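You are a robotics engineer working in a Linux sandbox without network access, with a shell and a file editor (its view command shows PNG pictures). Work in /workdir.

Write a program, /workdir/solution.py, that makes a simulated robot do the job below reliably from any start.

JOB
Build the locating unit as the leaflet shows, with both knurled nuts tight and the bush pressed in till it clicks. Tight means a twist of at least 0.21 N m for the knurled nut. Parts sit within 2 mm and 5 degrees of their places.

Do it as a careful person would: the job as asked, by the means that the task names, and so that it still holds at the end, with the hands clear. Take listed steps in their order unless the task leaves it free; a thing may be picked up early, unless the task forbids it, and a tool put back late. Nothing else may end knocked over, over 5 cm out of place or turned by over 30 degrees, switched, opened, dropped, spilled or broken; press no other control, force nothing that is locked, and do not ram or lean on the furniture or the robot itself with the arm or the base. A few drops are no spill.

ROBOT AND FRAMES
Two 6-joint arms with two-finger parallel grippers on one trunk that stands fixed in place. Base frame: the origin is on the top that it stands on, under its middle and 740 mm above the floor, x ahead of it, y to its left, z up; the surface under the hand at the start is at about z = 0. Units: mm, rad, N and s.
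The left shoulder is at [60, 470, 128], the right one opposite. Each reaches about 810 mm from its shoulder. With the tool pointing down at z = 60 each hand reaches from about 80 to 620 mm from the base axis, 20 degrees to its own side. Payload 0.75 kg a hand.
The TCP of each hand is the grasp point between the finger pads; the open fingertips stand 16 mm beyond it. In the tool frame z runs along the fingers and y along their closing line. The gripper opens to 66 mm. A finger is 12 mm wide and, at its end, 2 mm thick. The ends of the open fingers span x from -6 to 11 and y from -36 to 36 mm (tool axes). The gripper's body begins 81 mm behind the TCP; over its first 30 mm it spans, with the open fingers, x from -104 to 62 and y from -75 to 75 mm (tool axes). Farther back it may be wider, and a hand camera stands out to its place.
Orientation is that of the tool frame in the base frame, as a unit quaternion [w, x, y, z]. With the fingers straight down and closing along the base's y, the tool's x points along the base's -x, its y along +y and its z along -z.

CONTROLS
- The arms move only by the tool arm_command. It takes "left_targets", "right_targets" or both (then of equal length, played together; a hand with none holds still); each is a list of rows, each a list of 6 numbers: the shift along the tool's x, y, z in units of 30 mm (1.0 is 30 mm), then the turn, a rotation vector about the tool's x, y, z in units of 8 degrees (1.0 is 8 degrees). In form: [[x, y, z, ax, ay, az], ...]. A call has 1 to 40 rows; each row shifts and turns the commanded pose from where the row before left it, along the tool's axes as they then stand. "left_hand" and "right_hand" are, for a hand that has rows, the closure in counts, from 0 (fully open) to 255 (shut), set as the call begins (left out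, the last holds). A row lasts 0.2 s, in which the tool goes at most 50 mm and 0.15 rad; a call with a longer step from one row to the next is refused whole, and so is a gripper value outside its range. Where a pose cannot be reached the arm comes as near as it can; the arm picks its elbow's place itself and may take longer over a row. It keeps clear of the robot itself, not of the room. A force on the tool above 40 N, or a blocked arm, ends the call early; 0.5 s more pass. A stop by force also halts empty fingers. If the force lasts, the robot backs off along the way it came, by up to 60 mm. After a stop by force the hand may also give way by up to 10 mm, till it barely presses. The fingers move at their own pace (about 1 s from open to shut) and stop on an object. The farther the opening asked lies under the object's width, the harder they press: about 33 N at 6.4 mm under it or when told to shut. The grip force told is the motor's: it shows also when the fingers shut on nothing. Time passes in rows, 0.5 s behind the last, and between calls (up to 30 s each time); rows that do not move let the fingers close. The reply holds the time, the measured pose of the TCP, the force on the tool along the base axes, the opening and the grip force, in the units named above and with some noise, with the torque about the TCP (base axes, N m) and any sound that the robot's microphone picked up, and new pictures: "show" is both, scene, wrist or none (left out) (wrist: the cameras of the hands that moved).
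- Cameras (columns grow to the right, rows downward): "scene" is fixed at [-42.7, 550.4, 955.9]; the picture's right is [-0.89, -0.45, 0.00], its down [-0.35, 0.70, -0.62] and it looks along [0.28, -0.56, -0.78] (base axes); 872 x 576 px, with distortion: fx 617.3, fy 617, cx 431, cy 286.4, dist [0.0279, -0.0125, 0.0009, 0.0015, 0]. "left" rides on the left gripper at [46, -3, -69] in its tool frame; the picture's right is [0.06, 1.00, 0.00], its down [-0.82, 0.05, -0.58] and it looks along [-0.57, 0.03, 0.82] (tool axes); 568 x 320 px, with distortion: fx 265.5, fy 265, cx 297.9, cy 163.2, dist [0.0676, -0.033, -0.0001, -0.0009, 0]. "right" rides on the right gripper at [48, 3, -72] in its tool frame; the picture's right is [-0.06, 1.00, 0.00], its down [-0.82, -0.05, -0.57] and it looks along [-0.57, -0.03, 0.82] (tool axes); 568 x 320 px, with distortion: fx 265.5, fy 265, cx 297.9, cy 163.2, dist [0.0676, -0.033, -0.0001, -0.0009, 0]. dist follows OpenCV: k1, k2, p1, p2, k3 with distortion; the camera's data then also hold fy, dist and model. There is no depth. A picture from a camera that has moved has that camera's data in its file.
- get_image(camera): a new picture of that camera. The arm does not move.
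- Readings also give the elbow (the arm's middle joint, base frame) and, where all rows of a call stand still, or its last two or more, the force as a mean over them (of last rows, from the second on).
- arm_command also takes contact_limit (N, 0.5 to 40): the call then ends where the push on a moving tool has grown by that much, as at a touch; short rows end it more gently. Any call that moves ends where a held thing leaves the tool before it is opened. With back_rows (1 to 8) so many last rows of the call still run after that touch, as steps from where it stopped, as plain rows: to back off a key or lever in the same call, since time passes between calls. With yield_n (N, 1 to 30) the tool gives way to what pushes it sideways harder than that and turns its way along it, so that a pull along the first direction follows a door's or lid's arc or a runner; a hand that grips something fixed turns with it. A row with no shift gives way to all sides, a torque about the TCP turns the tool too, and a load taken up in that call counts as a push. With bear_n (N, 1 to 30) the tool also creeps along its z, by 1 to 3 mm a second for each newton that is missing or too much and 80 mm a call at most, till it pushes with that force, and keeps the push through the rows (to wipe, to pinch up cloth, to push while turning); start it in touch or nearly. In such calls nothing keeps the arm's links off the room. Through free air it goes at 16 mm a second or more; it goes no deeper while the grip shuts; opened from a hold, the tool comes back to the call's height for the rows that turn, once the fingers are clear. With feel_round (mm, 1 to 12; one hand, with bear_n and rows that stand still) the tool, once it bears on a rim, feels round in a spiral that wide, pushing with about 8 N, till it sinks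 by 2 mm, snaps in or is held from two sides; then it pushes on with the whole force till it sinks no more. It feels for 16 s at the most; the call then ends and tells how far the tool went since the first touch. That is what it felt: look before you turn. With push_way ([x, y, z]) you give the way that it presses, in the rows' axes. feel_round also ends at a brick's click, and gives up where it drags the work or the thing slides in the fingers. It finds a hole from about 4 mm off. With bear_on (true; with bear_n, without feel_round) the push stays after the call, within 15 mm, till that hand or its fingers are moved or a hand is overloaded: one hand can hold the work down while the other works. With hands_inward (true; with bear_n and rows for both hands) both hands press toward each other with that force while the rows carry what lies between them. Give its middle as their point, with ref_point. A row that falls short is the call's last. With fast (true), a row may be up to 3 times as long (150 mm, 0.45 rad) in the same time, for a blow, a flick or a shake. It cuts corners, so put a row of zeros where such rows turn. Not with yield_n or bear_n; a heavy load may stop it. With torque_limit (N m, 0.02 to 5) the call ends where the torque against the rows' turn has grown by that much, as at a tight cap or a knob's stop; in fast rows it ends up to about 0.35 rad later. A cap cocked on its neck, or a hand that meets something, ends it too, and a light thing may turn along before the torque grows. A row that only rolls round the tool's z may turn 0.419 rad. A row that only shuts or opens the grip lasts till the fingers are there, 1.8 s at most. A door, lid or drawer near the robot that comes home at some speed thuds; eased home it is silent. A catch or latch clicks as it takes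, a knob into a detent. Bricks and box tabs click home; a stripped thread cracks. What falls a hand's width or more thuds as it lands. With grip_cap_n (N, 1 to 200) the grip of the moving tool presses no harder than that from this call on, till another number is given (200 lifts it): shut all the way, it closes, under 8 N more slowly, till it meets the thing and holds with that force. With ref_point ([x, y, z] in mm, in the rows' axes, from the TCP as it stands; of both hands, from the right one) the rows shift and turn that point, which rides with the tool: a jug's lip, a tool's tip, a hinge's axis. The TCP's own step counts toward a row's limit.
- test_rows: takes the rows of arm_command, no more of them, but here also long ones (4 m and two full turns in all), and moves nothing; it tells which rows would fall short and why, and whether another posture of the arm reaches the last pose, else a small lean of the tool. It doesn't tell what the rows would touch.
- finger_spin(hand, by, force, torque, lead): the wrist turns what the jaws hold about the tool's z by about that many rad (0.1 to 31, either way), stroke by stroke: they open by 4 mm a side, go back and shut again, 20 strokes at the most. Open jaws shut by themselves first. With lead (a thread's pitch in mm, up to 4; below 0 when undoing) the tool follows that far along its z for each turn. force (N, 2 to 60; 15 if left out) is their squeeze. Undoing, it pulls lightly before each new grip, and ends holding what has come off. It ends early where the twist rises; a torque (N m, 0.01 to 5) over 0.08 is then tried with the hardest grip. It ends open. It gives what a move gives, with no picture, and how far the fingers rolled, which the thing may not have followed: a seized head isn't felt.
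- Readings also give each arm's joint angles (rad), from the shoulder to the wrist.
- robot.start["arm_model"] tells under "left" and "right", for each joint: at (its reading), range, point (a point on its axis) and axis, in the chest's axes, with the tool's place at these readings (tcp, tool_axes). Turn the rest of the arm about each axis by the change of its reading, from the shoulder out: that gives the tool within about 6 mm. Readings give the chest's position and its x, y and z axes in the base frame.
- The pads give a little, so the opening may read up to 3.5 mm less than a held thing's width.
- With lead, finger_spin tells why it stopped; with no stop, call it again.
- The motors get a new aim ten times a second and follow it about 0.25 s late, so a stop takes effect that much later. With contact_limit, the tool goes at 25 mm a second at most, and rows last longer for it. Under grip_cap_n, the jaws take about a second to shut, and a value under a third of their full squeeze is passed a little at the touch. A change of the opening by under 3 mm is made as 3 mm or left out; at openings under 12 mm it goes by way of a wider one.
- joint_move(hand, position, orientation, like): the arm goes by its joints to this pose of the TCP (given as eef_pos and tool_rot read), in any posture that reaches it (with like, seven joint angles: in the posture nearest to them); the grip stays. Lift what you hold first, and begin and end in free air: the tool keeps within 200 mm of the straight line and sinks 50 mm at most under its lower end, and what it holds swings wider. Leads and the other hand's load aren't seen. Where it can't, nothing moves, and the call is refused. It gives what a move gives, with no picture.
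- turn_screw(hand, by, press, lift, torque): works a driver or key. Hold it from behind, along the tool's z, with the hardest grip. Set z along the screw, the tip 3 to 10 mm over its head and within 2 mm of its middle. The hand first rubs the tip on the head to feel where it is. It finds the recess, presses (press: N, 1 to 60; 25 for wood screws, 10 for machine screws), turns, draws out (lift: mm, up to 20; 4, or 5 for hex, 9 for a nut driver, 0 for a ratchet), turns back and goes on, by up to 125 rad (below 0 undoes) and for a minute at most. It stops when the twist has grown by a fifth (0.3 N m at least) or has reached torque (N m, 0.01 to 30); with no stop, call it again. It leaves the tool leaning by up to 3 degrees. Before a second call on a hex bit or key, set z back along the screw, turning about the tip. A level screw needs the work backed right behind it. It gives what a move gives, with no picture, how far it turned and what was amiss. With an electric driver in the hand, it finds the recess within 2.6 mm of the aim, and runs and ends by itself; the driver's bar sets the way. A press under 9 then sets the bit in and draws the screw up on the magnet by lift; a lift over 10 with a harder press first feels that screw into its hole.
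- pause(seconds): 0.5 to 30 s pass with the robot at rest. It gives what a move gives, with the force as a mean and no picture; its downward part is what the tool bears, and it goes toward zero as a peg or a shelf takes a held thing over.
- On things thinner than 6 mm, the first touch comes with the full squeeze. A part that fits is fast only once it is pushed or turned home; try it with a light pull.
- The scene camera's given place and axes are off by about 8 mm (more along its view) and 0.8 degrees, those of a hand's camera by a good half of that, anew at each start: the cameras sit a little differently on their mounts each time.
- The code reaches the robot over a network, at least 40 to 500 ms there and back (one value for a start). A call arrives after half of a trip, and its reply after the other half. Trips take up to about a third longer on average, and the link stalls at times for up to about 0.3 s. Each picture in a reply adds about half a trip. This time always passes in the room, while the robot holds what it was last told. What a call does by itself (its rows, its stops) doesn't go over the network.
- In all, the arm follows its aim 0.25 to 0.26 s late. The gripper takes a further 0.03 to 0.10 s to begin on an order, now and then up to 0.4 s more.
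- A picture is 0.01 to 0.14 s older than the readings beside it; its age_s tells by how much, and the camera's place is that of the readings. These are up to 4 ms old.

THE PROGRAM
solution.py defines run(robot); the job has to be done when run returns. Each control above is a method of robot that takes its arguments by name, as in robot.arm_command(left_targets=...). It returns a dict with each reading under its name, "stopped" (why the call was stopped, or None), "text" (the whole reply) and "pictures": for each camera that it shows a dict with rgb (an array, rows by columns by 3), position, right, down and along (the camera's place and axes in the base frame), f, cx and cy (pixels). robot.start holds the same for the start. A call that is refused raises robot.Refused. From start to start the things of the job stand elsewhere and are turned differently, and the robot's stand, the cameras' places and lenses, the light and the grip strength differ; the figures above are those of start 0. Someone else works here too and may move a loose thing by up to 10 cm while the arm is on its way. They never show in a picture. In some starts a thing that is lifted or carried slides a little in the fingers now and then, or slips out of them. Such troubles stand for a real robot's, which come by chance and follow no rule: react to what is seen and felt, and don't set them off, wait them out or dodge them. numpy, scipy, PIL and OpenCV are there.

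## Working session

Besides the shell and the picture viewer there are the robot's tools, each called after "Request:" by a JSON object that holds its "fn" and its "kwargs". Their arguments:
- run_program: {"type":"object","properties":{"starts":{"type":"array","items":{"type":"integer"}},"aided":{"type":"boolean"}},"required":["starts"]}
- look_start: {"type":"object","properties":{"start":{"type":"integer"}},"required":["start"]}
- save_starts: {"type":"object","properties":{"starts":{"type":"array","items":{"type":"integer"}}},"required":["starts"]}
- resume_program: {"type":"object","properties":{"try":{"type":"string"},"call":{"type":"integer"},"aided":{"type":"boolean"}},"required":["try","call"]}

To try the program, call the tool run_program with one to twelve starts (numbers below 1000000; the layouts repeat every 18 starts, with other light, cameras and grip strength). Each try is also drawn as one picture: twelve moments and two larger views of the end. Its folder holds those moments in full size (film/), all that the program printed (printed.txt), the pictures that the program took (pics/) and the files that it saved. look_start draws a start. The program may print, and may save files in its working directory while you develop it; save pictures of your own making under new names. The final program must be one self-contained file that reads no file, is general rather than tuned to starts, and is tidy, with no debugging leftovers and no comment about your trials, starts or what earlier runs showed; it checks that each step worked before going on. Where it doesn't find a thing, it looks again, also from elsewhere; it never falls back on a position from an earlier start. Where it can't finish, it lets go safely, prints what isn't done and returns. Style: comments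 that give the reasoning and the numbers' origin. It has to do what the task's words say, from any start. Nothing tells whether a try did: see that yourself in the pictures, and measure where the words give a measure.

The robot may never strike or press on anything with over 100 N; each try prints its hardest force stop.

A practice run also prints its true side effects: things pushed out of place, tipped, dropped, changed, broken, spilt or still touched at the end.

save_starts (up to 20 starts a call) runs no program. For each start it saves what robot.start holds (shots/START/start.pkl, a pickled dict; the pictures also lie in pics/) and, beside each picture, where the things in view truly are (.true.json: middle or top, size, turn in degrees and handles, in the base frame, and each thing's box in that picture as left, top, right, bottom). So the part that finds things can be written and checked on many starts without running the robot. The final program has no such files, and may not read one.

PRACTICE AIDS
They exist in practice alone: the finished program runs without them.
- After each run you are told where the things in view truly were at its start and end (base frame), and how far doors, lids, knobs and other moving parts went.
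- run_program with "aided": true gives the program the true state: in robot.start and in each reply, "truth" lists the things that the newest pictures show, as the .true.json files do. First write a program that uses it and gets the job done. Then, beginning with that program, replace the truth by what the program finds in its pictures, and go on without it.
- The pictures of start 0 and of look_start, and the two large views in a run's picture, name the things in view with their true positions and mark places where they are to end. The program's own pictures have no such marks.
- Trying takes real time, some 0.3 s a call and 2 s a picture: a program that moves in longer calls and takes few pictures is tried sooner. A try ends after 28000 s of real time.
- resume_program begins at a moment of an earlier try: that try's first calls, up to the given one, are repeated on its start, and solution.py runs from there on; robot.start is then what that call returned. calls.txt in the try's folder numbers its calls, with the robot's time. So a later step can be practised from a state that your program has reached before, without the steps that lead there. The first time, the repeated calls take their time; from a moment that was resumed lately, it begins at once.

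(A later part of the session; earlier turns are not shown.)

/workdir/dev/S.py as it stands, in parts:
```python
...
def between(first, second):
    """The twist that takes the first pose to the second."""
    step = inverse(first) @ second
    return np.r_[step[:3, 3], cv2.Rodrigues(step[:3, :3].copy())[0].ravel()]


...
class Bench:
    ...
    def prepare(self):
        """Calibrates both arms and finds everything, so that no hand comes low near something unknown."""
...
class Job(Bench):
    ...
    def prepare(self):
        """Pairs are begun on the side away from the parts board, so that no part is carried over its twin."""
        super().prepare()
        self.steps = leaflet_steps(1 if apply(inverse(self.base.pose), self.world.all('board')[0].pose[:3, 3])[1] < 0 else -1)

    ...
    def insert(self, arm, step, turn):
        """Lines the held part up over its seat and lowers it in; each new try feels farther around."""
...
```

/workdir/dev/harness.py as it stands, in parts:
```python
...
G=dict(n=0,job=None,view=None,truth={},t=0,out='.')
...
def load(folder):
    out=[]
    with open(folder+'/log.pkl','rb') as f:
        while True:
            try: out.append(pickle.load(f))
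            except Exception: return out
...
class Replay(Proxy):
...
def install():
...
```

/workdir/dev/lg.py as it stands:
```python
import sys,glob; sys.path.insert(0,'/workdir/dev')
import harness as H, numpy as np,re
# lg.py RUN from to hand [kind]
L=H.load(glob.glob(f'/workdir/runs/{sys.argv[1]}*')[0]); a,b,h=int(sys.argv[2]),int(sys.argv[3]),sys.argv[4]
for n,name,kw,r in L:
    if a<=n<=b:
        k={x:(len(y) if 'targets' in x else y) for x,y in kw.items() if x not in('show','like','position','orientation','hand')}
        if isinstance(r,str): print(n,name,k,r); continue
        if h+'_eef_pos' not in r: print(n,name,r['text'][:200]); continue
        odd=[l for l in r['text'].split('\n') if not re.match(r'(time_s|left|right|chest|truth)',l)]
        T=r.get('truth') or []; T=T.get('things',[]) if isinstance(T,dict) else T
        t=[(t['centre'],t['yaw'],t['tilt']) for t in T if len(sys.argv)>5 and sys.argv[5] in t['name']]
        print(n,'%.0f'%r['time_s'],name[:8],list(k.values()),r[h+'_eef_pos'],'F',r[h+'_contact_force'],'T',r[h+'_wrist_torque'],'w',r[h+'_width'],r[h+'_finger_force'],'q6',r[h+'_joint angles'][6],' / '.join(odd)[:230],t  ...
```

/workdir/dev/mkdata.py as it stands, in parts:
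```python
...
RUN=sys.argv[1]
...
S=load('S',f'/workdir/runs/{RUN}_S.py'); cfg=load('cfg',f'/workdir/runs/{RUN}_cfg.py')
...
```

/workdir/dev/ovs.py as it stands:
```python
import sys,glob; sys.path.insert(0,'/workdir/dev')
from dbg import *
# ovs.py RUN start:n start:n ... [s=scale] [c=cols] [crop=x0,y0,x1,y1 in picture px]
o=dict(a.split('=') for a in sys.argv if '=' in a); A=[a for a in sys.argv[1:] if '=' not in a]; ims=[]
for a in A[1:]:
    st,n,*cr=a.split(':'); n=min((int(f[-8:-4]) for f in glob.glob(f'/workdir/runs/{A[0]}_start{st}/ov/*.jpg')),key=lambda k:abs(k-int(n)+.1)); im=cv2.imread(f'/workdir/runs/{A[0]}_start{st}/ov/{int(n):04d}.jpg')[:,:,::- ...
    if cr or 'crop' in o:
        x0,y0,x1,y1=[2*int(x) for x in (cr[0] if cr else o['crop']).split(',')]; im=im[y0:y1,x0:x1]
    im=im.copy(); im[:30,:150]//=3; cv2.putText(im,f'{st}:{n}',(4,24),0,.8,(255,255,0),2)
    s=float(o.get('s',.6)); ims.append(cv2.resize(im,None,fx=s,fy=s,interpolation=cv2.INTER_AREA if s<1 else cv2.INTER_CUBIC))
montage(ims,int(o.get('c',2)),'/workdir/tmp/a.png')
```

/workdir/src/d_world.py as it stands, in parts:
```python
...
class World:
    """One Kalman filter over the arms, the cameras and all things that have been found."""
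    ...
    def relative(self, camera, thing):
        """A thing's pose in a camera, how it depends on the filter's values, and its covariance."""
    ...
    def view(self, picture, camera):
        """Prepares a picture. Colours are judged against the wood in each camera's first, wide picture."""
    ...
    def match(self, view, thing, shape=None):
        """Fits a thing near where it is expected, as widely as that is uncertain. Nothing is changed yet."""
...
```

```bash
cd /workdir; export OMP_NUM_THREADS=1 OPENBLAS_NUM_THREADS=1; export PYTHONPATH=$PYTHONPATH:/workdir/dev; python dev/ovs.py 018 27:6 27:8 27:9 27:10 27:12 27:14 27:17 27:19 27:21 27:23 27:25 27:28 c=3 s=.55; grep -A3 "base@" runs/018_start27/verbose.txt | cut -c1-400
```

```text
[179 949s]   base@197,97,-0 | leaflet -12,-9,0 | board 1,29,-1 | nut 3,-3,0 | dowel 4,-4,0 | dowel 3,-4,1 | bush 3,-4,1 | nut 4,-3,0 | pin 4,-1,-0 | ring 2,-6,0 | retainer -0,18,-0 MISSING ['riser', 'green shim', 'blue shim', 'red shim', 'washer']
[179 949s]   left [ 2.8 -3.9  3.7 -2.4 -1.6  1.9] [ 55.    1.9 -79. ]
[179 949s]   right [-0.8 -0.2  0.1 -0.1  0.7 -3.5] [ 50.2   5.6 -76.4]
[179 949s] prepared at 949 s ['riser', 'green shim', 'blue shim', 'red shim', 'washer']
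```

View /workdir/tmp/a.png

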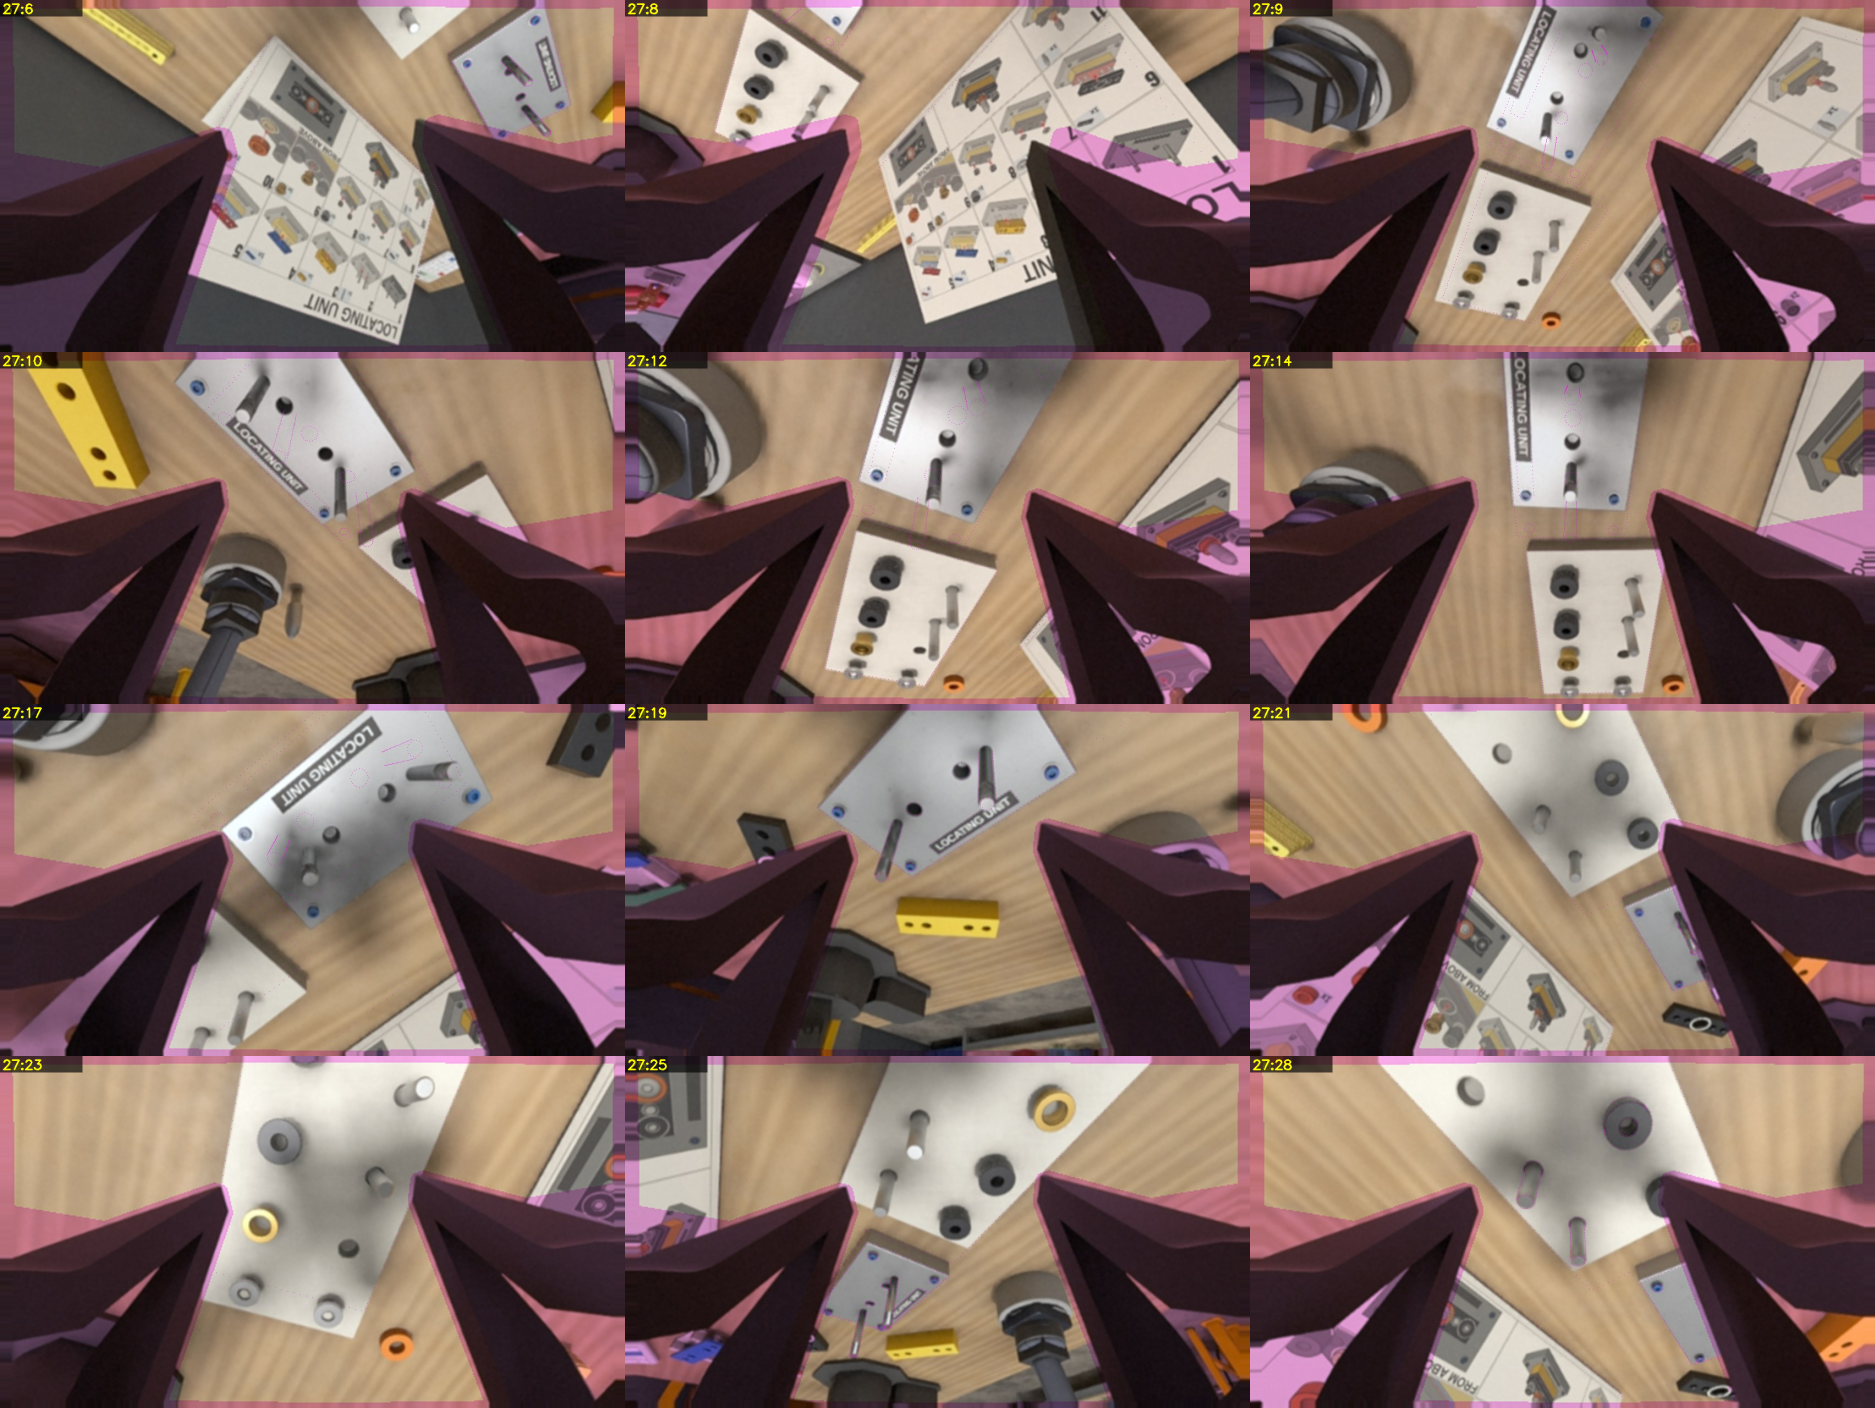

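```bash
cd /workdir; export OMP_NUM_THREADS=1 OPENBLAS_NUM_THREADS=1; export PYTHONPATH=$PYTHONPATH:/workdir/dev; cat dev/mkdata.py; cat > tmp/rp.py <<'E'
"""replays the beginning of a try with the present code and prints each track: rp.py RUN start lastcall"""
import sys,os; sys.path.insert(0,'/workdir/dev')
import harness as H, S, numpy as np
run,st,last=sys.argv[1],int(sys.argv[2]),int(sys.argv[3])
os.makedirs('/workdir/tmp/rp',exist_ok=True); H.G.update(out='/workdir/tmp/rp',loud=True,start=st); H.install()
log=[e for e in H.load(f'/workdir/runs/{run}_start{st}') if e[0]<=last]
tr=S.World.track
def track(W,view,thing,shape=None,quality=.5):
    m=W.match(view,thing,shape); exp,_,cov=W.relative(view.camera,thing)
    r=tr(W,view,thing,shape,quality)
    H.print('  track',thing.kind,r,'q %.2f c %.2f seen %.2f strain %.1f'%(m.quality,m.colour,m.seen,m.strain),'moved',S.between(exp,m.pose)[:3].round(1),(S.between(exp,m.pose)[3:]/S.DEG).round(1),'sd',np.sqrt(np.diag(cov))[:3].round(1),(np.sqrt(np.diag(cov))[3:]/S.DEG).round(1))
    return r
S.World.track=track
job=S.Job(H.Replay(log)); job.prepare()
E
python tmp/rp.py 018 27 20
```

```text
"""mkdata.py RUN start[:last call] ..: replays a run with its own code and cfg; keeps each view with the world before and after it"""
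import sys,importlib.util,pickle,copy,traceback,os; sys.path.insert(0,'/workdir/dev')
RUN=sys.argv[1]
def load(name,path):
    spec=importlib.util.spec_from_file_location(name,path); m=importlib.util.module_from_spec(spec); sys.modules[name]=m; spec.loader.exec_module(m); return m
S=load('S',f'/workdir/runs/{RUN}_S.py'); cfg=load('cfg',f'/workdir/runs/{RUN}_cfg.py')
import harness as H, numpy as np, cv2
S.print=H.print=lambda *a,**k:None
def code(t):
    if isinstance(t.shape,S.Toppled): return 0 if t.kind=='dowel' else S.TOPPLED[t.kind].index(t.shape)
    return 'kept' if t.kind=='dowel' and t.shape is not S.SHAPES['dowel'] else None
def snap(job):
    W=job.world; keep={id(t):t.shape for t in W.things}
    for t in W.things: t.shape=code(t)
    b=pickle.dumps(dict(world=W,arms={a.hand:dict(camera=a.camera,tool=a.tool,joints=a.joints,held=a.held if a.held in W.things else None,width=a.width,pinch=a.grip and a.grip.pinch) for a in job.arms}))
    for t in W.things: t.shape=keep[id(t)]
    return b
D=[]; view=S.Arm._view
def _view(s,r):
    if H.G['n']>LAST[0]: raise SystemExit('cut')
    p=r['pictures'][s.hand]; st=[f.name for f in traceback.extract_stack() if f.name in('overlook','calibrate','survey','confirm','take','insert','set_down','tighten','check_seat','withdraw','fetch','recover')]
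    D.append(dict(n=H.G['n'],hand=s.hand,pic=dict(p,rgb=cv2.imencode('.png',p['rgb'])[1]),before=snap(J[0]),truth=r.get('truth'),phase='/'.join(st),step=next((x.kind for x in J[0].steps if not x.done),None)))
    return view(s,r)
S.Arm._view=_view
def after():
    if D and 'after' not in D[-1]: D[-1]['after']=dict(camera=J[0].arms[D[-1]['hand']=='right'].camera.pose,things=[(t.kind,t.pose,None if t.parent is None else t.parent.kind or 'tool') for t in J[0].world.things if t.kind])
H.flush_view=after
for a in sys.argv[2:]:
    st,*last=a.split(':'); LAST=[int(last[0]) if last else 9999]; H.G['start']=int(st)
    D.clear(); H.G['n']=0; R=H.Replay(H.load(f'/workdir/runs/{RUN}_start{st}'))
    if cfg.DROPS(int(st)): R=cfg.Dropper(H,R,cfg.DROPS(int(st)))
    J=[S.Job(R)]; H.G['job']=J[0]
    try:
        J[0].prepare()
        for step in J[0].steps: J[0].do(step)
    except (SystemExit,S.Trouble,S.Stuck) as e: print(st,e,H.G['n'])
    after(); pickle.dump(D,open(f'/workdir/data/{RUN}_{st}.pkl','wb')); print(st,len(D),flush=True)
[6]   track None True q 0.89 c 1.00 seen 1.00 strain 1.0 moved [-2.1 -3.3  4.8] [0.2 0.1 0. ] sd [6.4 4.6 7.8] [0.5 0.5 0.5]
[6]     found base [205. 102.  -0.] up 1.0 aslant False q 0.91 r 0.90 c 1.00 seen 0.95 d 428
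[6]     found leaflet [478.  40.   0.] up 1.0 aslant False q 0.93 r 0.93 c 0.94 seen 0.76 d 529
[8]   track None True q 0.96 c 1.00 seen 1.00 strain 2.1 moved [-7.8 -5.7  7.5] [-0.1 -0.4  0.3] sd [6.4 4.6 7.8] [0.5 0.5 0.5]
[8]   track base True q 0.52 c 0.63 seen 0.21 strain 4.4 moved [-2.2  1.7 22.3] [2.5 1.  4.4] sd [37.3 33.1 18.5] [3.7 3.6 6.1]
[8]     found board [ 229. -156.   -0.] up 1.0 aslant False q 0.93 r 0.93 c 0.98 seen 0.70 d 470
[9]   track None True q 0.99 c 1.00 seen 1.00 strain 0.4 moved [-0.  0.  0.] [ 0.  -0.1  0. ] sd [0.2 0.2 0.3] [0.2 0.3 0.2]
[9]   track base False q 0.63 c 0.98 seen 0.87 strain 9.0 moved [-10.7  12.7 -13.5] [-0.3 -0.3 -0.3] sd [2.5 5.9 2.2] [0.4 0.7 0.5]
[9]   track board False q 0.89 c 0.96 seen 1.00 strain 6.7 moved [-17.3  12.5 -10.9] [2.8 0.8 0.3] sd [5.4 2.7 2. ] [0.7 0.4 0.2]
[10]   track None True q 0.88 c 1.00 seen 1.00 strain 0.2 moved [-0.  0.  0.] [ 0. -0.  0.] sd [0.2 0.2 0.3] [0.2 0.2 0.1]
[10]   track base False q 0.60 c 1.00 seen 0.84 strain 7.2 moved [ -3.4  16.3 -11.2] [ 0.8 -1.  -0.7] sd [1.9 5.  1.9] [0.6 0.4 0.6]
[10]   track board True q 0.95 c 0.88 seen 0.41 strain 4.6 moved [-8.6 -3.3 -0.7] [1.1 0.9 1.1] sd [4.6 2.7 3.1] [0.5 0.6 0.4]
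[11]   track None True q 0.89 c 1.00 seen 1.00 strain 0.4 moved [-0.  -0.   0.1] [-0. -0. -0.] sd [0.1 0.1 0.3] [0.2 0.2 0.1]
[11]   track base False q 0.24 c 0.84 seen 0.89 strain 3.3 moved [1.2 2.8 0. ] [-0.   0.1 -1.1] sd [1.6 1.3 1.7] [0.4 0.4 0.5]
[11]   track board True q 0.89 c 0.93 seen 0.24 strain 3.4 moved [-3.   0.1  2.8] [-0.1  0.9 -0. ] sd [1.  1.6 1.7] [0.3 0.4 0.2]
[12]   track None True q 0.98 c 1.00 seen 1.00 strain 0.3 moved [-0. -0.  0.] [ 0. -0.  0.] sd [0.1 0.1 0.2] [0.2 0.2 0.1]
[12]   track base False q 0.25 c 0.81 seen 0.84 strain 5.8 moved [-3.8  2.1 -5.2] [-0.2  0.7 -0.2] sd [1.4 1.6 1.4] [0.3 0.3 0.5]
[12]   track board True q 0.92 c 0.95 seen 0.93 strain 5.3 moved [-1.6  3.8 -5.6] [0.9 0.3 0.1] sd [1.1 1.3 1.5] [0.3 0.3 0.2]
[13]   track None True q 0.95 c 1.00 seen 1.00 strain 0.6 moved [-0. -0.  0.] [ 0.  -0.1  0. ] sd [0.1 0.1 0.2] [0.1 0.1 0.1]
[13]   track base False q 0.26 c 0.94 seen 0.81 strain 2.4 moved [-0.2 -0.6 -2.3] [-0.2 -0.2  0. ] sd [1.  1.2 1. ] [0.3 0.3 0.5]
[13]   track board False q 0.93 c 0.99 seen 0.09 strain 2.1 moved [ 1.   0.4 -1.3] [0.1 0.  0.1] sd [0.8 1.3 1.3] [0.3 0.3 0.2]
[14]   track None True q 0.96 c 1.00 seen 1.00 strain 0.6 moved [-0.  0.  0.] [ 0.  -0.1  0. ] sd [0.1 0.1 0.2] [0.1 0.1 0.1]
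[14]   track base False q 0.30 c 0.69 seen 0.84 strain 2.5 moved [ 0.4 -1.5 -2.2] [-0.2  0.2 -0.7] sd [1.1 1.4 1.2] [0.3 0.3 0.5]
[14]   track board True q 0.91 c 0.98 seen 0.93 strain 2.1 moved [-1.7 -0.4  0.7] [ 0.   0.3 -0. ] sd [0.9 1.1 1.2] [0.3 0.2 0.2]
[16]   track None True q 0.92 c 1.00 seen 1.00 strain 0.1 moved [-0. -0.  0.] [ 0.  0. -0.] sd [0.2 0.2 0.3] [0.2 0.2 0.2]
[16]   track base False q 0.36 c 0.97 seen 0.97 strain 2.2 moved [ 8.4  5.2 -0.1] [ 0.1 -0.3 -0.8] sd [4.3 3.6 1.5] [0.4 0.4 0.4]
[16]   track board False q 0.00 c 0.00 seen 0.00 strain 0.0 moved [0. 0. 0.] [0. 0. 0.] sd [3.6 4.3 1.7] [0.4 0.4 0.6]
[17]   track None True q 0.95 c 1.00 seen 1.00 strain 0.2 moved [ 0. -0. -0.] [-0. -0. -0.] sd [0.2 0.2 0.3] [0.2 0.2 0.1]
[17]   track base False q 0.31 c 0.98 seen 0.88 strain 5.2 moved [7.1 9.4 3.7] [ 2.3  0.2 -0.6] sd [5.2 3.3 3.1] [0.6 0.4 0.4]
[17]   track board False q 0.67 c 0.56 seen 0.31 strain 7.2 moved [ -6.1 -17.1  16.7] [0.3 0.6 1.1] sd [3.2 5.6 4.4] [0.4 0.6 0.6]
[18]   track None True q 0.88 c 1.00 seen 1.00 strain 0.1 moved [-0. -0. -0.] [-0.  0. -0.] sd [0.1 0.1 0.3] [0.2 0.2 0.1]
[18]   track base False q 0.29 c 0.99 seen 0.87 strain 3.1 moved [14.4 10.1 -0.5] [ 0.7 -1.  -0.7] sd [5.4 3.5 2. ] [0.4 0.5 0.5]
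[18]   track board False q 0.00 c 0.00 seen 0.00 strain 0.0 moved [0. 0. 0.] [0. 0. 0.] sd [3.4 5.1 2.3] [0.5 0.4 0.6]
[19]   track None False q 0.78 c 1.00 seen 1.00 strain 0.2 moved [ 0. -0.  0.] [-0.  0.  0.] sd [0.1 0.1 0.2] [0.2 0.2 0.1]
[19]   track base True q 0.91 c 1.00 seen 0.86 strain 5.9 moved [19.4  7.7  4.9] [ 0.7  0.2 -0.5] sd [4.9 2.3 3.1] [0.5 0.3 0.3]
[19]   track board False q 0.01 c 0.87 seen 0.07 strain 0.3 moved [ 0.2  0.2 -0.1] [-0.  -0.  -0.1] sd [0.8 1.6 1.2] [0.3 0.3 0.5]
[20]   track None True q 0.98 c 1.00 seen 1.00 strain 0.2 moved [ 0.  0. -0.] [ 0. -0. -0.] sd [0.1 0.1 0.2] [0.2 0.2 0.1]
[20]   track base True q 0.94 c 0.99 seen 0.86 strain 2.3 moved [-0.5  1.   1. ] [-0.1  0.1  0. ] sd [0.9 0.8 0.8] [0.3 0.3 0.2]
[20]   track board False q 0.06 c 0.19 seen 0.18 strain 1.9 moved [-0.  -3.   0.6] [0.1 0.1 0.8] sd [0.7 1.6 1. ] [0.3 0.3 0.5]replay ends at 21
```

```bash
cd /workdir; export OMP_NUM_THREADS=1 OPENBLAS_NUM_THREADS=1; export PYTHONPATH=$PYTHONPATH:/workdir/dev; python dev/ovs.py 018 21:332 21:333 21:341 21:344 21:346 21:348 21:349 21:353 28:364 28:367 28:369 28:370 c=4 s=.85 crop=160,20,440,260; sed -n 322,345p src/g_job.py
```

```text
            if step.kind == 'pin':
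                self.world.fade(self.fitted('ring'), 1, spread(2, 0, 0, 0))
            self.watch(arm, arm.look())
            miss = between(self.seat(step) @ pose(rotation=rot_z(turn)), part.pose)
            print(f'    end: part at {miss.round(3)}')  # dbg
            # Nothing guides the ring; any other part that is this low is on its stud or in its hole.
            if miss[2] + level < max(last + 5, step.inside) and np.linalg.norm(miss[:2]) < (1.5 if step.kind == 'ring' else radius + 2):
                return
            arm.glide(raised(arm.aim, step.entry + 12 - (arm.aim @ part.local)[2, 3]))
        raise Trouble('it does not go in')

    def lower(self, arm, step, seat, last, radius):
        """Lowers the held part in stages to a last height, or as far as it will go."""
        part, mouth = arm.held, self.mouth(step)
        aside = mouth

        def caught(lag=3.5):
            """The arm is soft, so a part that catches shows as the hand staying behind."""
            return part.pose[2, 3] > max(height + lag, step.inside)

        for height in [*np.arange(step.entry - 5, last + 3, -10), last]:
            arm.glide(seat(height, aside))
            print(f'    lowered to {height:.1f}, lag {part.pose[2, 3] - height:.2f}, off {between(seat(height, aside) @ part.local, part.pose)[:2].round(2)}', arm.reply[arm.hand + '_contact_force'])  # dbg
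            # A slender part would only swing in the fingers if it were dragged about.
```

View /workdir/tmp/a.png

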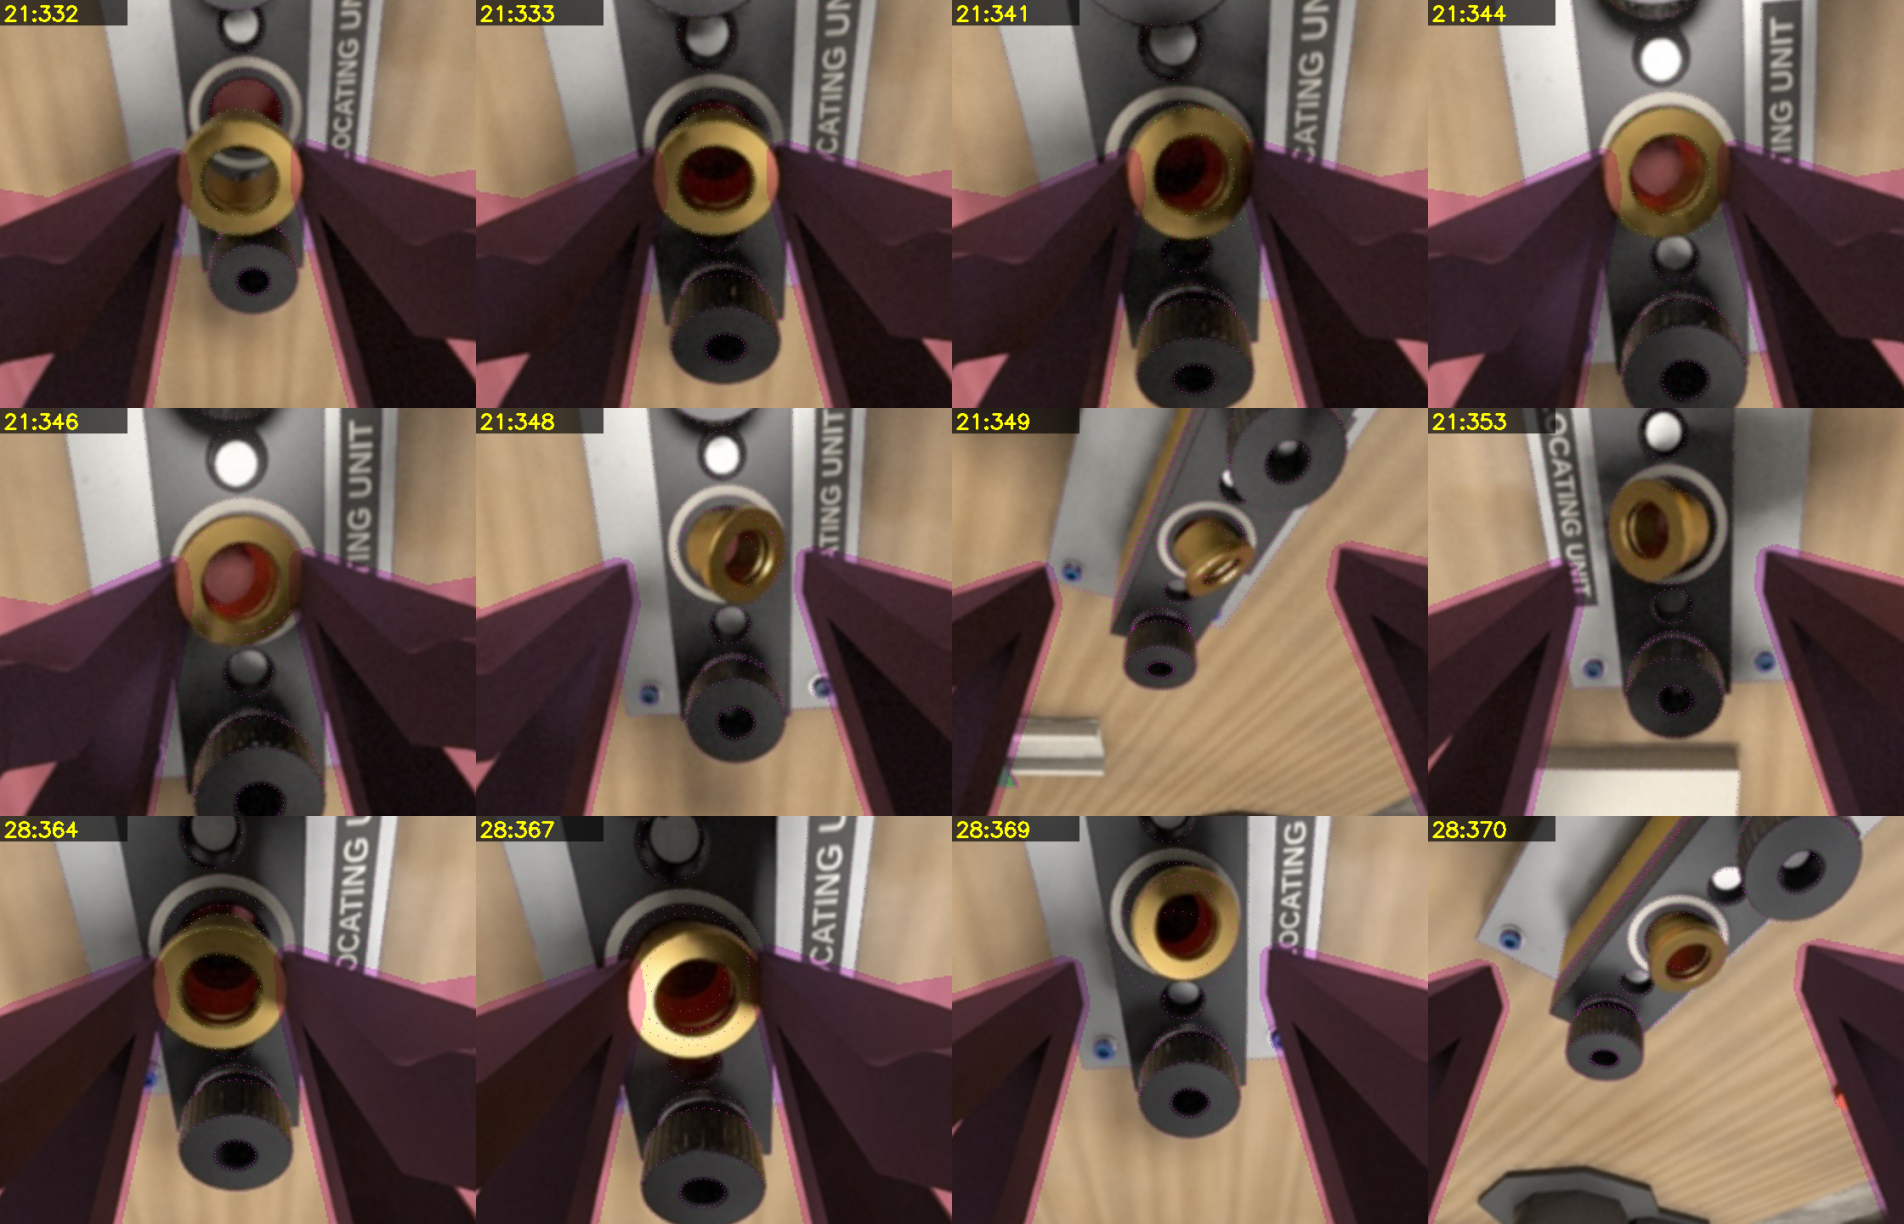

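```bash
cd /workdir; for f in runs/01[4-8]_start*/verbose.txt; do awk -v n=$(dirname $f | sed 's/runs.//;s/_start/:/') '/checkpoint bush/{f=1} /checkpoint ring/{f=0} f&&/bush: (left|right)/{printf "\n%s %s %s %s",n,$4,$7,$NF} f&&/over the seat/{s=$0; sub(/.*off by /,"",s); sub(/ mm.*/,"",s); last=s} f&&/lowered to/{s=$0; sub(/.*lowered to /,"",s); sub(/, off.*/,"",s); if(last!=""){printf " %s",last; last=""}; printf " L%s",s} f&&/wiggled|pecked|SLID/{printf " %s",substr($3,1,1)} f&&/seated at/{s=$0; sub(/.*seated at /,"",s); printf " => %s",s}' $f; done | sed 's/  */ /g; s/, lag /\//g' | cut -c1-200
```

```text
016:16 right -20, 0.0 [-0.76 -0.4 -0.15] L69.0/1.36 => [-0.58 -0.33 1.82] [-0.8 0.3 -0. ]
016:17 right -15, 0.0 [0.29 1.23 0.71] L69.5/0.88 => [-0.36 -0.29 1.2 ] [-0.2 -0.4 -0. ]
016:2 right -20, 0.0 [-0.78 0.02 0. ] L69.5/5.03 w => [-0.44 -0.33 2.25] [0.3 0.9 0. ]
016:3 right 0, 0.0 [ 0.61 -0.45 0.78] L71.0/3.07 L65.0/8.58 w w => [-0.49 -0.15 2.23] [-0.2 -0.1 0. ]
017:18 right 0, 0.0 [-0.2 -0.21 -0.18] L71.0/3.23 L67.0/3.36 S [-0.32 0.92 0.47] L70.5/-0.09 => [ 0.17 -0.17 2.07] [-0.9 -0.7 0. ]
017:24 right -15, 0.0 [-1.14 0.28 4.16] L71.0/2.89 L66.5/7.23 w w => [-0.25 -0.36 1.32] [-1.4 0.1 -0. ]
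017:27 right -15, 0.0 [ 0.28 -0.14 3.02] L68.0/5.00 w w => [ 0.17 -0. 1.35] [ 0.4 -0.5 0. ]
017:28 right 0, 0.0 [-0.05 0.14 -1.79] L71.0/2.57 L64.5/2.38 => [-0.5 -0.35 2.63] [-0.1 -0.1 0. ]
017:32 right -5, 0.0 [ 0.31 0.18 -0.59] L71.0/1.71 L65.0/7.59 w w => [-0.09 0.03 1.81] [-0. 0.4 -0. ]
018:19 right -30, 0.0 [0.9 0.8 0.48] L70.5/-0.88 => [-0.03 0.39 1.56] [1. 0.4 0. ]
018:20 right -20, 0.0 [0.47 0.06 0.2 ] L70.0/0.73 => [-0.28 0.04 1.86] [ 0.3 0.7 -0. ]
018:21 right 0, 0.0 [-0.14 0.51 -1.27] L71.0/3.66 w L66.0/6.49 w w p p S [-0.66 0.03 1.04] L73.0/2.45 => [-0.2 1.46 10.19] [-5.1 -1.2 -0.1] => [-0.31 -1.23 0.05] [ 2.1 -7.1 -0. ]
018:21 right 0, 0.0
018:23 right -20, 0.0
018:23 right -20, 0.0 [ 0.52 -0.43 -2.66] L69.0/-2.19 => [-0.36 0.17 0.56] [-0. 0.6 -0. ]
018:24 right -15, 0.0 [-0.11 -0.1 0.48] L68.5/6.42 w w => [-0.61 -0.13 1.12] [-1.3 0.6 -0. ]
018:28 right 0, 0.0 [-0.58 0.07 0.9 ] L71.0/2.42 L65.0/3.86 => [-1.02 1.16 8.69] [-6.1 -2.2 -0. ] => [-1.35 0.89 2.9 ] [ 1.5 -4.1 -0. ]
018:28 left 0, 0.0 [-0.66 -0.26 0.02] L68.5/-1.32 => [0.3 0.2 6.23] [-3.4 -1.4 0. ] => [-0.77 -0.13 4.68] [-2.1 -0.1 0.1]
018:28 left 0, 0.0 [ 0.49 0.86 -0.16] L71.0/-0.23 L66.0/-1.35 => [-0.64 0.18 1.6 ] [0.3 2. 0. ]
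018:29 right -5, 0.0 [0.82 0.1 0.89] L71.0/4.14 w w L64.5/5.74 w => [-0.08 0.16 2.25] [0.7 1.2 0. ]
018:33 right -15, 0.0 [ 0.85 0.18 -4.34] L69.0/1.45 => [-0.11 -0.07 2.86] [ 0.2 -1.2 0. ]
018:34 right -20, 0.0 [ 0.86 -0.2 -2.22] L69.0/6.76 w w => [ 0. -0.28 2.9 ] [ 0.6 -0.4 -0. ]
018:35 right -15, 0.0 [ 0.44 0.52 -1.15] L68.5/1.81 => [ 0.26 -0.36 2.08] [-0.3 -0. -0. ]
```

```bash
cd /workdir; awk '/checkpoint nut/{f=1} f' runs/018_start30/verbose.txt | grep -v "twist\|stroke" | cut -c1-200 | head -70; grep -B8 -A8 "force on the tool" runs/018_start35/verbose.txt | cut -c1-200
```

```text
[217 666s] == checkpoint nut
[217 666s]   nut: right arm, lean 0, cost 6.1, shift 0.0 by way of the top
[230 701s]   nut: left arm, lean 0, cost 0.7, shift 0.0 
[240 735s]    !! arm_command stopped in row 15 (left hand): the held thing left the tool; the commanded pose is now the measured one stopped in row 15 (left hand): the held thing left the tool; the co
[240 735s] nut: the left arm was stopped: stopped in row 15 (left hand): the held thing left the tool; the commanded pose is now the measured one
[245 750s]     found nut [226.  78.  -0.] up -1.0 aslant False q 0.93 r 0.95 c 0.71 seen 0.54 d 270
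[246 755s]   nut: right arm, lean 0, cost 6.1, shift 0.0 by way of the top
[260 800s]   nut: left arm, lean 0, cost 0.9, shift 0.0 
[271 841s]     over the seat, off by [-0.15 -1.38  1.72] mm [-0.24  0.39 -0.04] deg [0. 0.]
[272 844s]     over the seat, off by [-0.81 -0.12  0.27] mm [-0.1   0.23  0.25] deg [0. 0.]
[273 846s]     lowered to 86.5, lag 2.74, off [ 0.27 -0.19] [4.1, -6.0, 16.7]
[274 847s]     end: part at [ 0.16 -0.09  9.19 -0.01  0.    0.  ]
[323 946s]     seated at [ 0.36 -0.42  2.01] [-1.5  0.7 -0. ]
[323 946s]    TRUTH nut ([340.0, 98.0, 90.0], -8.0, 0, [80.0, 100.0]) seat [345.3  98.2  80. ]
[323 946s] == checkpoint nut
[323 946s]   nut: left arm, lean -40, cost 7.1, shift 0.0 by way of the top
[324 952s] nut: it stands the other way up
[326 957s]   nut: left arm, lean 0, cost 1.5, shift 0.0 
[327 960s] nut: it stands the other way up
[329 964s]   nut: left arm, lean -40, cost 7.1, shift 0.0 by way of the top
[330 974s] nut: it stands the other way up
[332 977s]   nut: left arm, lean 0, cost 1.5, shift 0.0 
[333 983s] nut: it stands the other way up
[335 987s]   nut: right arm, lean -40, cost 7.4, shift 0.0 by way of the top
[352 1049s]     found nut [381. -93.  -0.] up 0.0 aslant False q 0.77 r 0.78 c 0.52 seen 1.00 d 227
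[353 1055s]   nut: right arm, lean -90, cost 0.2, shift 0.0 by way of the top
[354 1078s] nut: it is not where it was
[358 1091s]     found nut [381. -92.  -0.] up 0.0 aslant False q 0.85 r 0.88 c 0.41 seen 1.00 d 234
[359 1097s]   nut: right arm, lean 90, cost 0.3, shift 0.0 by way of the top
[376 1167s]     found nut [ 411. -114.   -0.] up 0.0 aslant False q 0.83 r 0.83 c 0.42 seen 0.81 d 202
[377 1174s]     missed nut [ 411. -114.   -0.] q 0.92 seen 1.00 credit 0
[378 1176s]     found nut [ 411. -114.   -0.] up 0.0 aslant False q 0.85 r 0.83 c 0.49 seen 1.00 d 222
[379 1182s]     missed nut [ 411. -114.   -0.] q 0.88 seen 1.00 credit 0
[380 1188s]     found nut [ 411. -114.   -0.] up 0.0 aslant False q 0.76 r 0.74 c 0.54 seen 1.00 d 233
[381 1196s]     missed nut [ 411. -114.   -0.] q 0.89 seen 1.00 credit 0
[382 1200s]     found nut [ 411. -114.   -0.] up 0.0 aslant False q 0.74 r 0.71 c 0.55 seen 1.00 d 229
[383 1207s]   nut: right arm, lean -90, cost 0.2, shift 0.0 by way of the top
[397 1246s]     found nut [ 410. -115.   -0.] up 0.0 aslant False q 0.91 r 0.90 c 0.42 seen 1.00 d 223
[398 1253s]   nut: right arm, lean -90, cost 0.0, shift 0.0 by way of the top
[399 1259s] nut: it is not where it was
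[404 1276s]     found nut [ 410. -114.   -0.] up 0.0 aslant False q 0.81 r 0.80 c 0.42 seen 1.00 d 226
[405 1284s]   nut: right arm, lean -90, cost 1.5, shift 0.0 by way of the top
[419 1316s]     found nut [435. -90.  -0.] up 0.0 aslant False q 0.83 r 0.83 c 0.41 seen 1.00 d 219
[420 1323s]   nut: right arm, lean -90, cost 0.0, shift 0.0 by way of the top
[434 1357s]     found nut [384. -89.  -0.] up 0.0 aslant False q 0.87 r 0.85 c 0.41 seen 1.00 d 224
[435 1364s]   nut: right arm, lean -90, cost 0.0, shift 0.0 by way of the top
[436 1370s] nut: it is not where it was
[436 1370s] STOPPED the nut could not be fitted
[439 1380s] cpu 185 s
[145 490s]     lowered to 85.0, lag 0.66, off [0.02 0.04] [1.5, -4.1, 5.5]
[146 492s]     lowered to 75.0, lag 0.64, off [0.02 0.85] [1.2, -2.7, 6.1]
[147 494s]     lowered to 64.5, lag 0.23, off [-0.09  0.67] [2.8, -4.1, 6.0]
[148 495s]     end: part at [-0.46  0.46  5.12  0.    0.   -0.  ]
[150 500s]     seated at [ 0.23 -0.15  0.59] [-0.4  0.9 -0.1]
[150 500s]    TRUTH red shim ([340.0, 49.0, 61.0], -90.0, 0, [59.0, 62.0]) seat [340.7  50.1  58.7]
[150 500s] == checkpoint retainer
[150 500s]   retainer: left arm, lean 0, cost 0.4, shift 0.0 
[159 522s]    !! arm_command stopped in row 3 (left hand): the force on the tool passed its limit at 40 N (the readings are from after the stop); the commanded pose is now the measured one stopped in 
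[159 522s] retainer: the left arm was stopped: stopped in row 3 (left hand): the force on the tool passed its limit at 40 N (the readings are from after the stop); the commanded pose is now the measur
[162 530s]     SLID [ 0.18 -0.01  1.47 -0.01  0.1   0.  ] rims 0.33 -> 0.70
[166 539s]   retainer: left arm, lean 0, cost 0.1, shift 0.0 
[176 566s]     over the seat, off by [-0.35 -0.43 -2.81] mm [-0.27  0.27 -0.15] deg [0. 0.]
[177 568s]     lowered to 85.0, lag -1.89, off [-0.43 -0.24] [4.5, -7.9, -0.4]
[178 570s]     lowered to 75.0, lag 2.60, off [0.36 0.32] [2.3, -4.7, 0.4]
[179 572s]     lowered to 65.0, lag 3.47, off [0.13 0.5 ] [1.5, -3.7, 2.3]
[180 574s]     lowered to 60.5, lag 3.58, off [0.41 0.31] [2.9, -2.8, 2.0]
[181 575s]     end: part at [ 0.51  0.54  0.89  0.01 -0.01 -0.  ]
```

```bash
cd /workdir; export OMP_NUM_THREADS=1 OPENBLAS_NUM_THREADS=1; export PYTHONPATH=$PYTHONPATH:/workdir/dev; (python dev/mkdata.py 018 30 35 > tmp/mk1.txt 2>&1 &) ; (python dev/mkdata.py 018 21:356 28:412 > tmp/mk2.txt 2>&1 &); python dev/ovs.py 018 30:245 30:324 30:327 30:330 30:333 30:336 30:337 30:352 30:354 30:358 30:377 30:399 c=4 s=.85 crop=160,0,440,240; python dev/lg.py 018_start35 156 161 left
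```

```text
156 516 arm_comm [1] [469.2, 86.0, 19.8] F [4.6, -3.6, 8.8] T [0.36, 0.23, 0.0] w 39.7 32.8 q6 -0.101  
157 519 arm_comm [10] [467.6, 89.6, 32.6] F [-0.4, 0.7, -12.7] T [-0.25, -0.25, 0.05] w 39.7 33.6 q6 -0.101  
158 521 arm_comm [5] [467.4, 89.6, 53.0] F [-0.5, 0.3, -13.0] T [-0.21, -0.2, 0.0] w 39.7 33.3 q6 -0.101  
159 522 arm_comm [10] [452.5, 95.9, 52.3] F [-15.3, 14.7, -4.6] T [0.18, 0.27, 0.0] w 39.7 33.1 q6 -0.138 stops so far: 1, the hardest at 40 N / stopped in row 3 (left hand): the force on the tool passed its limit at 40 N (the readings are from after the stop); the commanded pose is now the measured one 
160 525 arm_comm [8] [454.4, 95.3, 78.1] F [-4.9, 5.8, -11.6] T [-0.3, -0.21, -0.01] w 39.7 32.9 q6 -0.131 stops so far: 1, the hardest at 40 N 
161 526 joint_mo [] [453.6, 95.9, 70.8] F [3.4, -3.0, 1.7] T [0.08, 0.12, -0.04] w 39.7 33.5 q6 -0.131 stops so far: 1, the hardest at 40 N 
```

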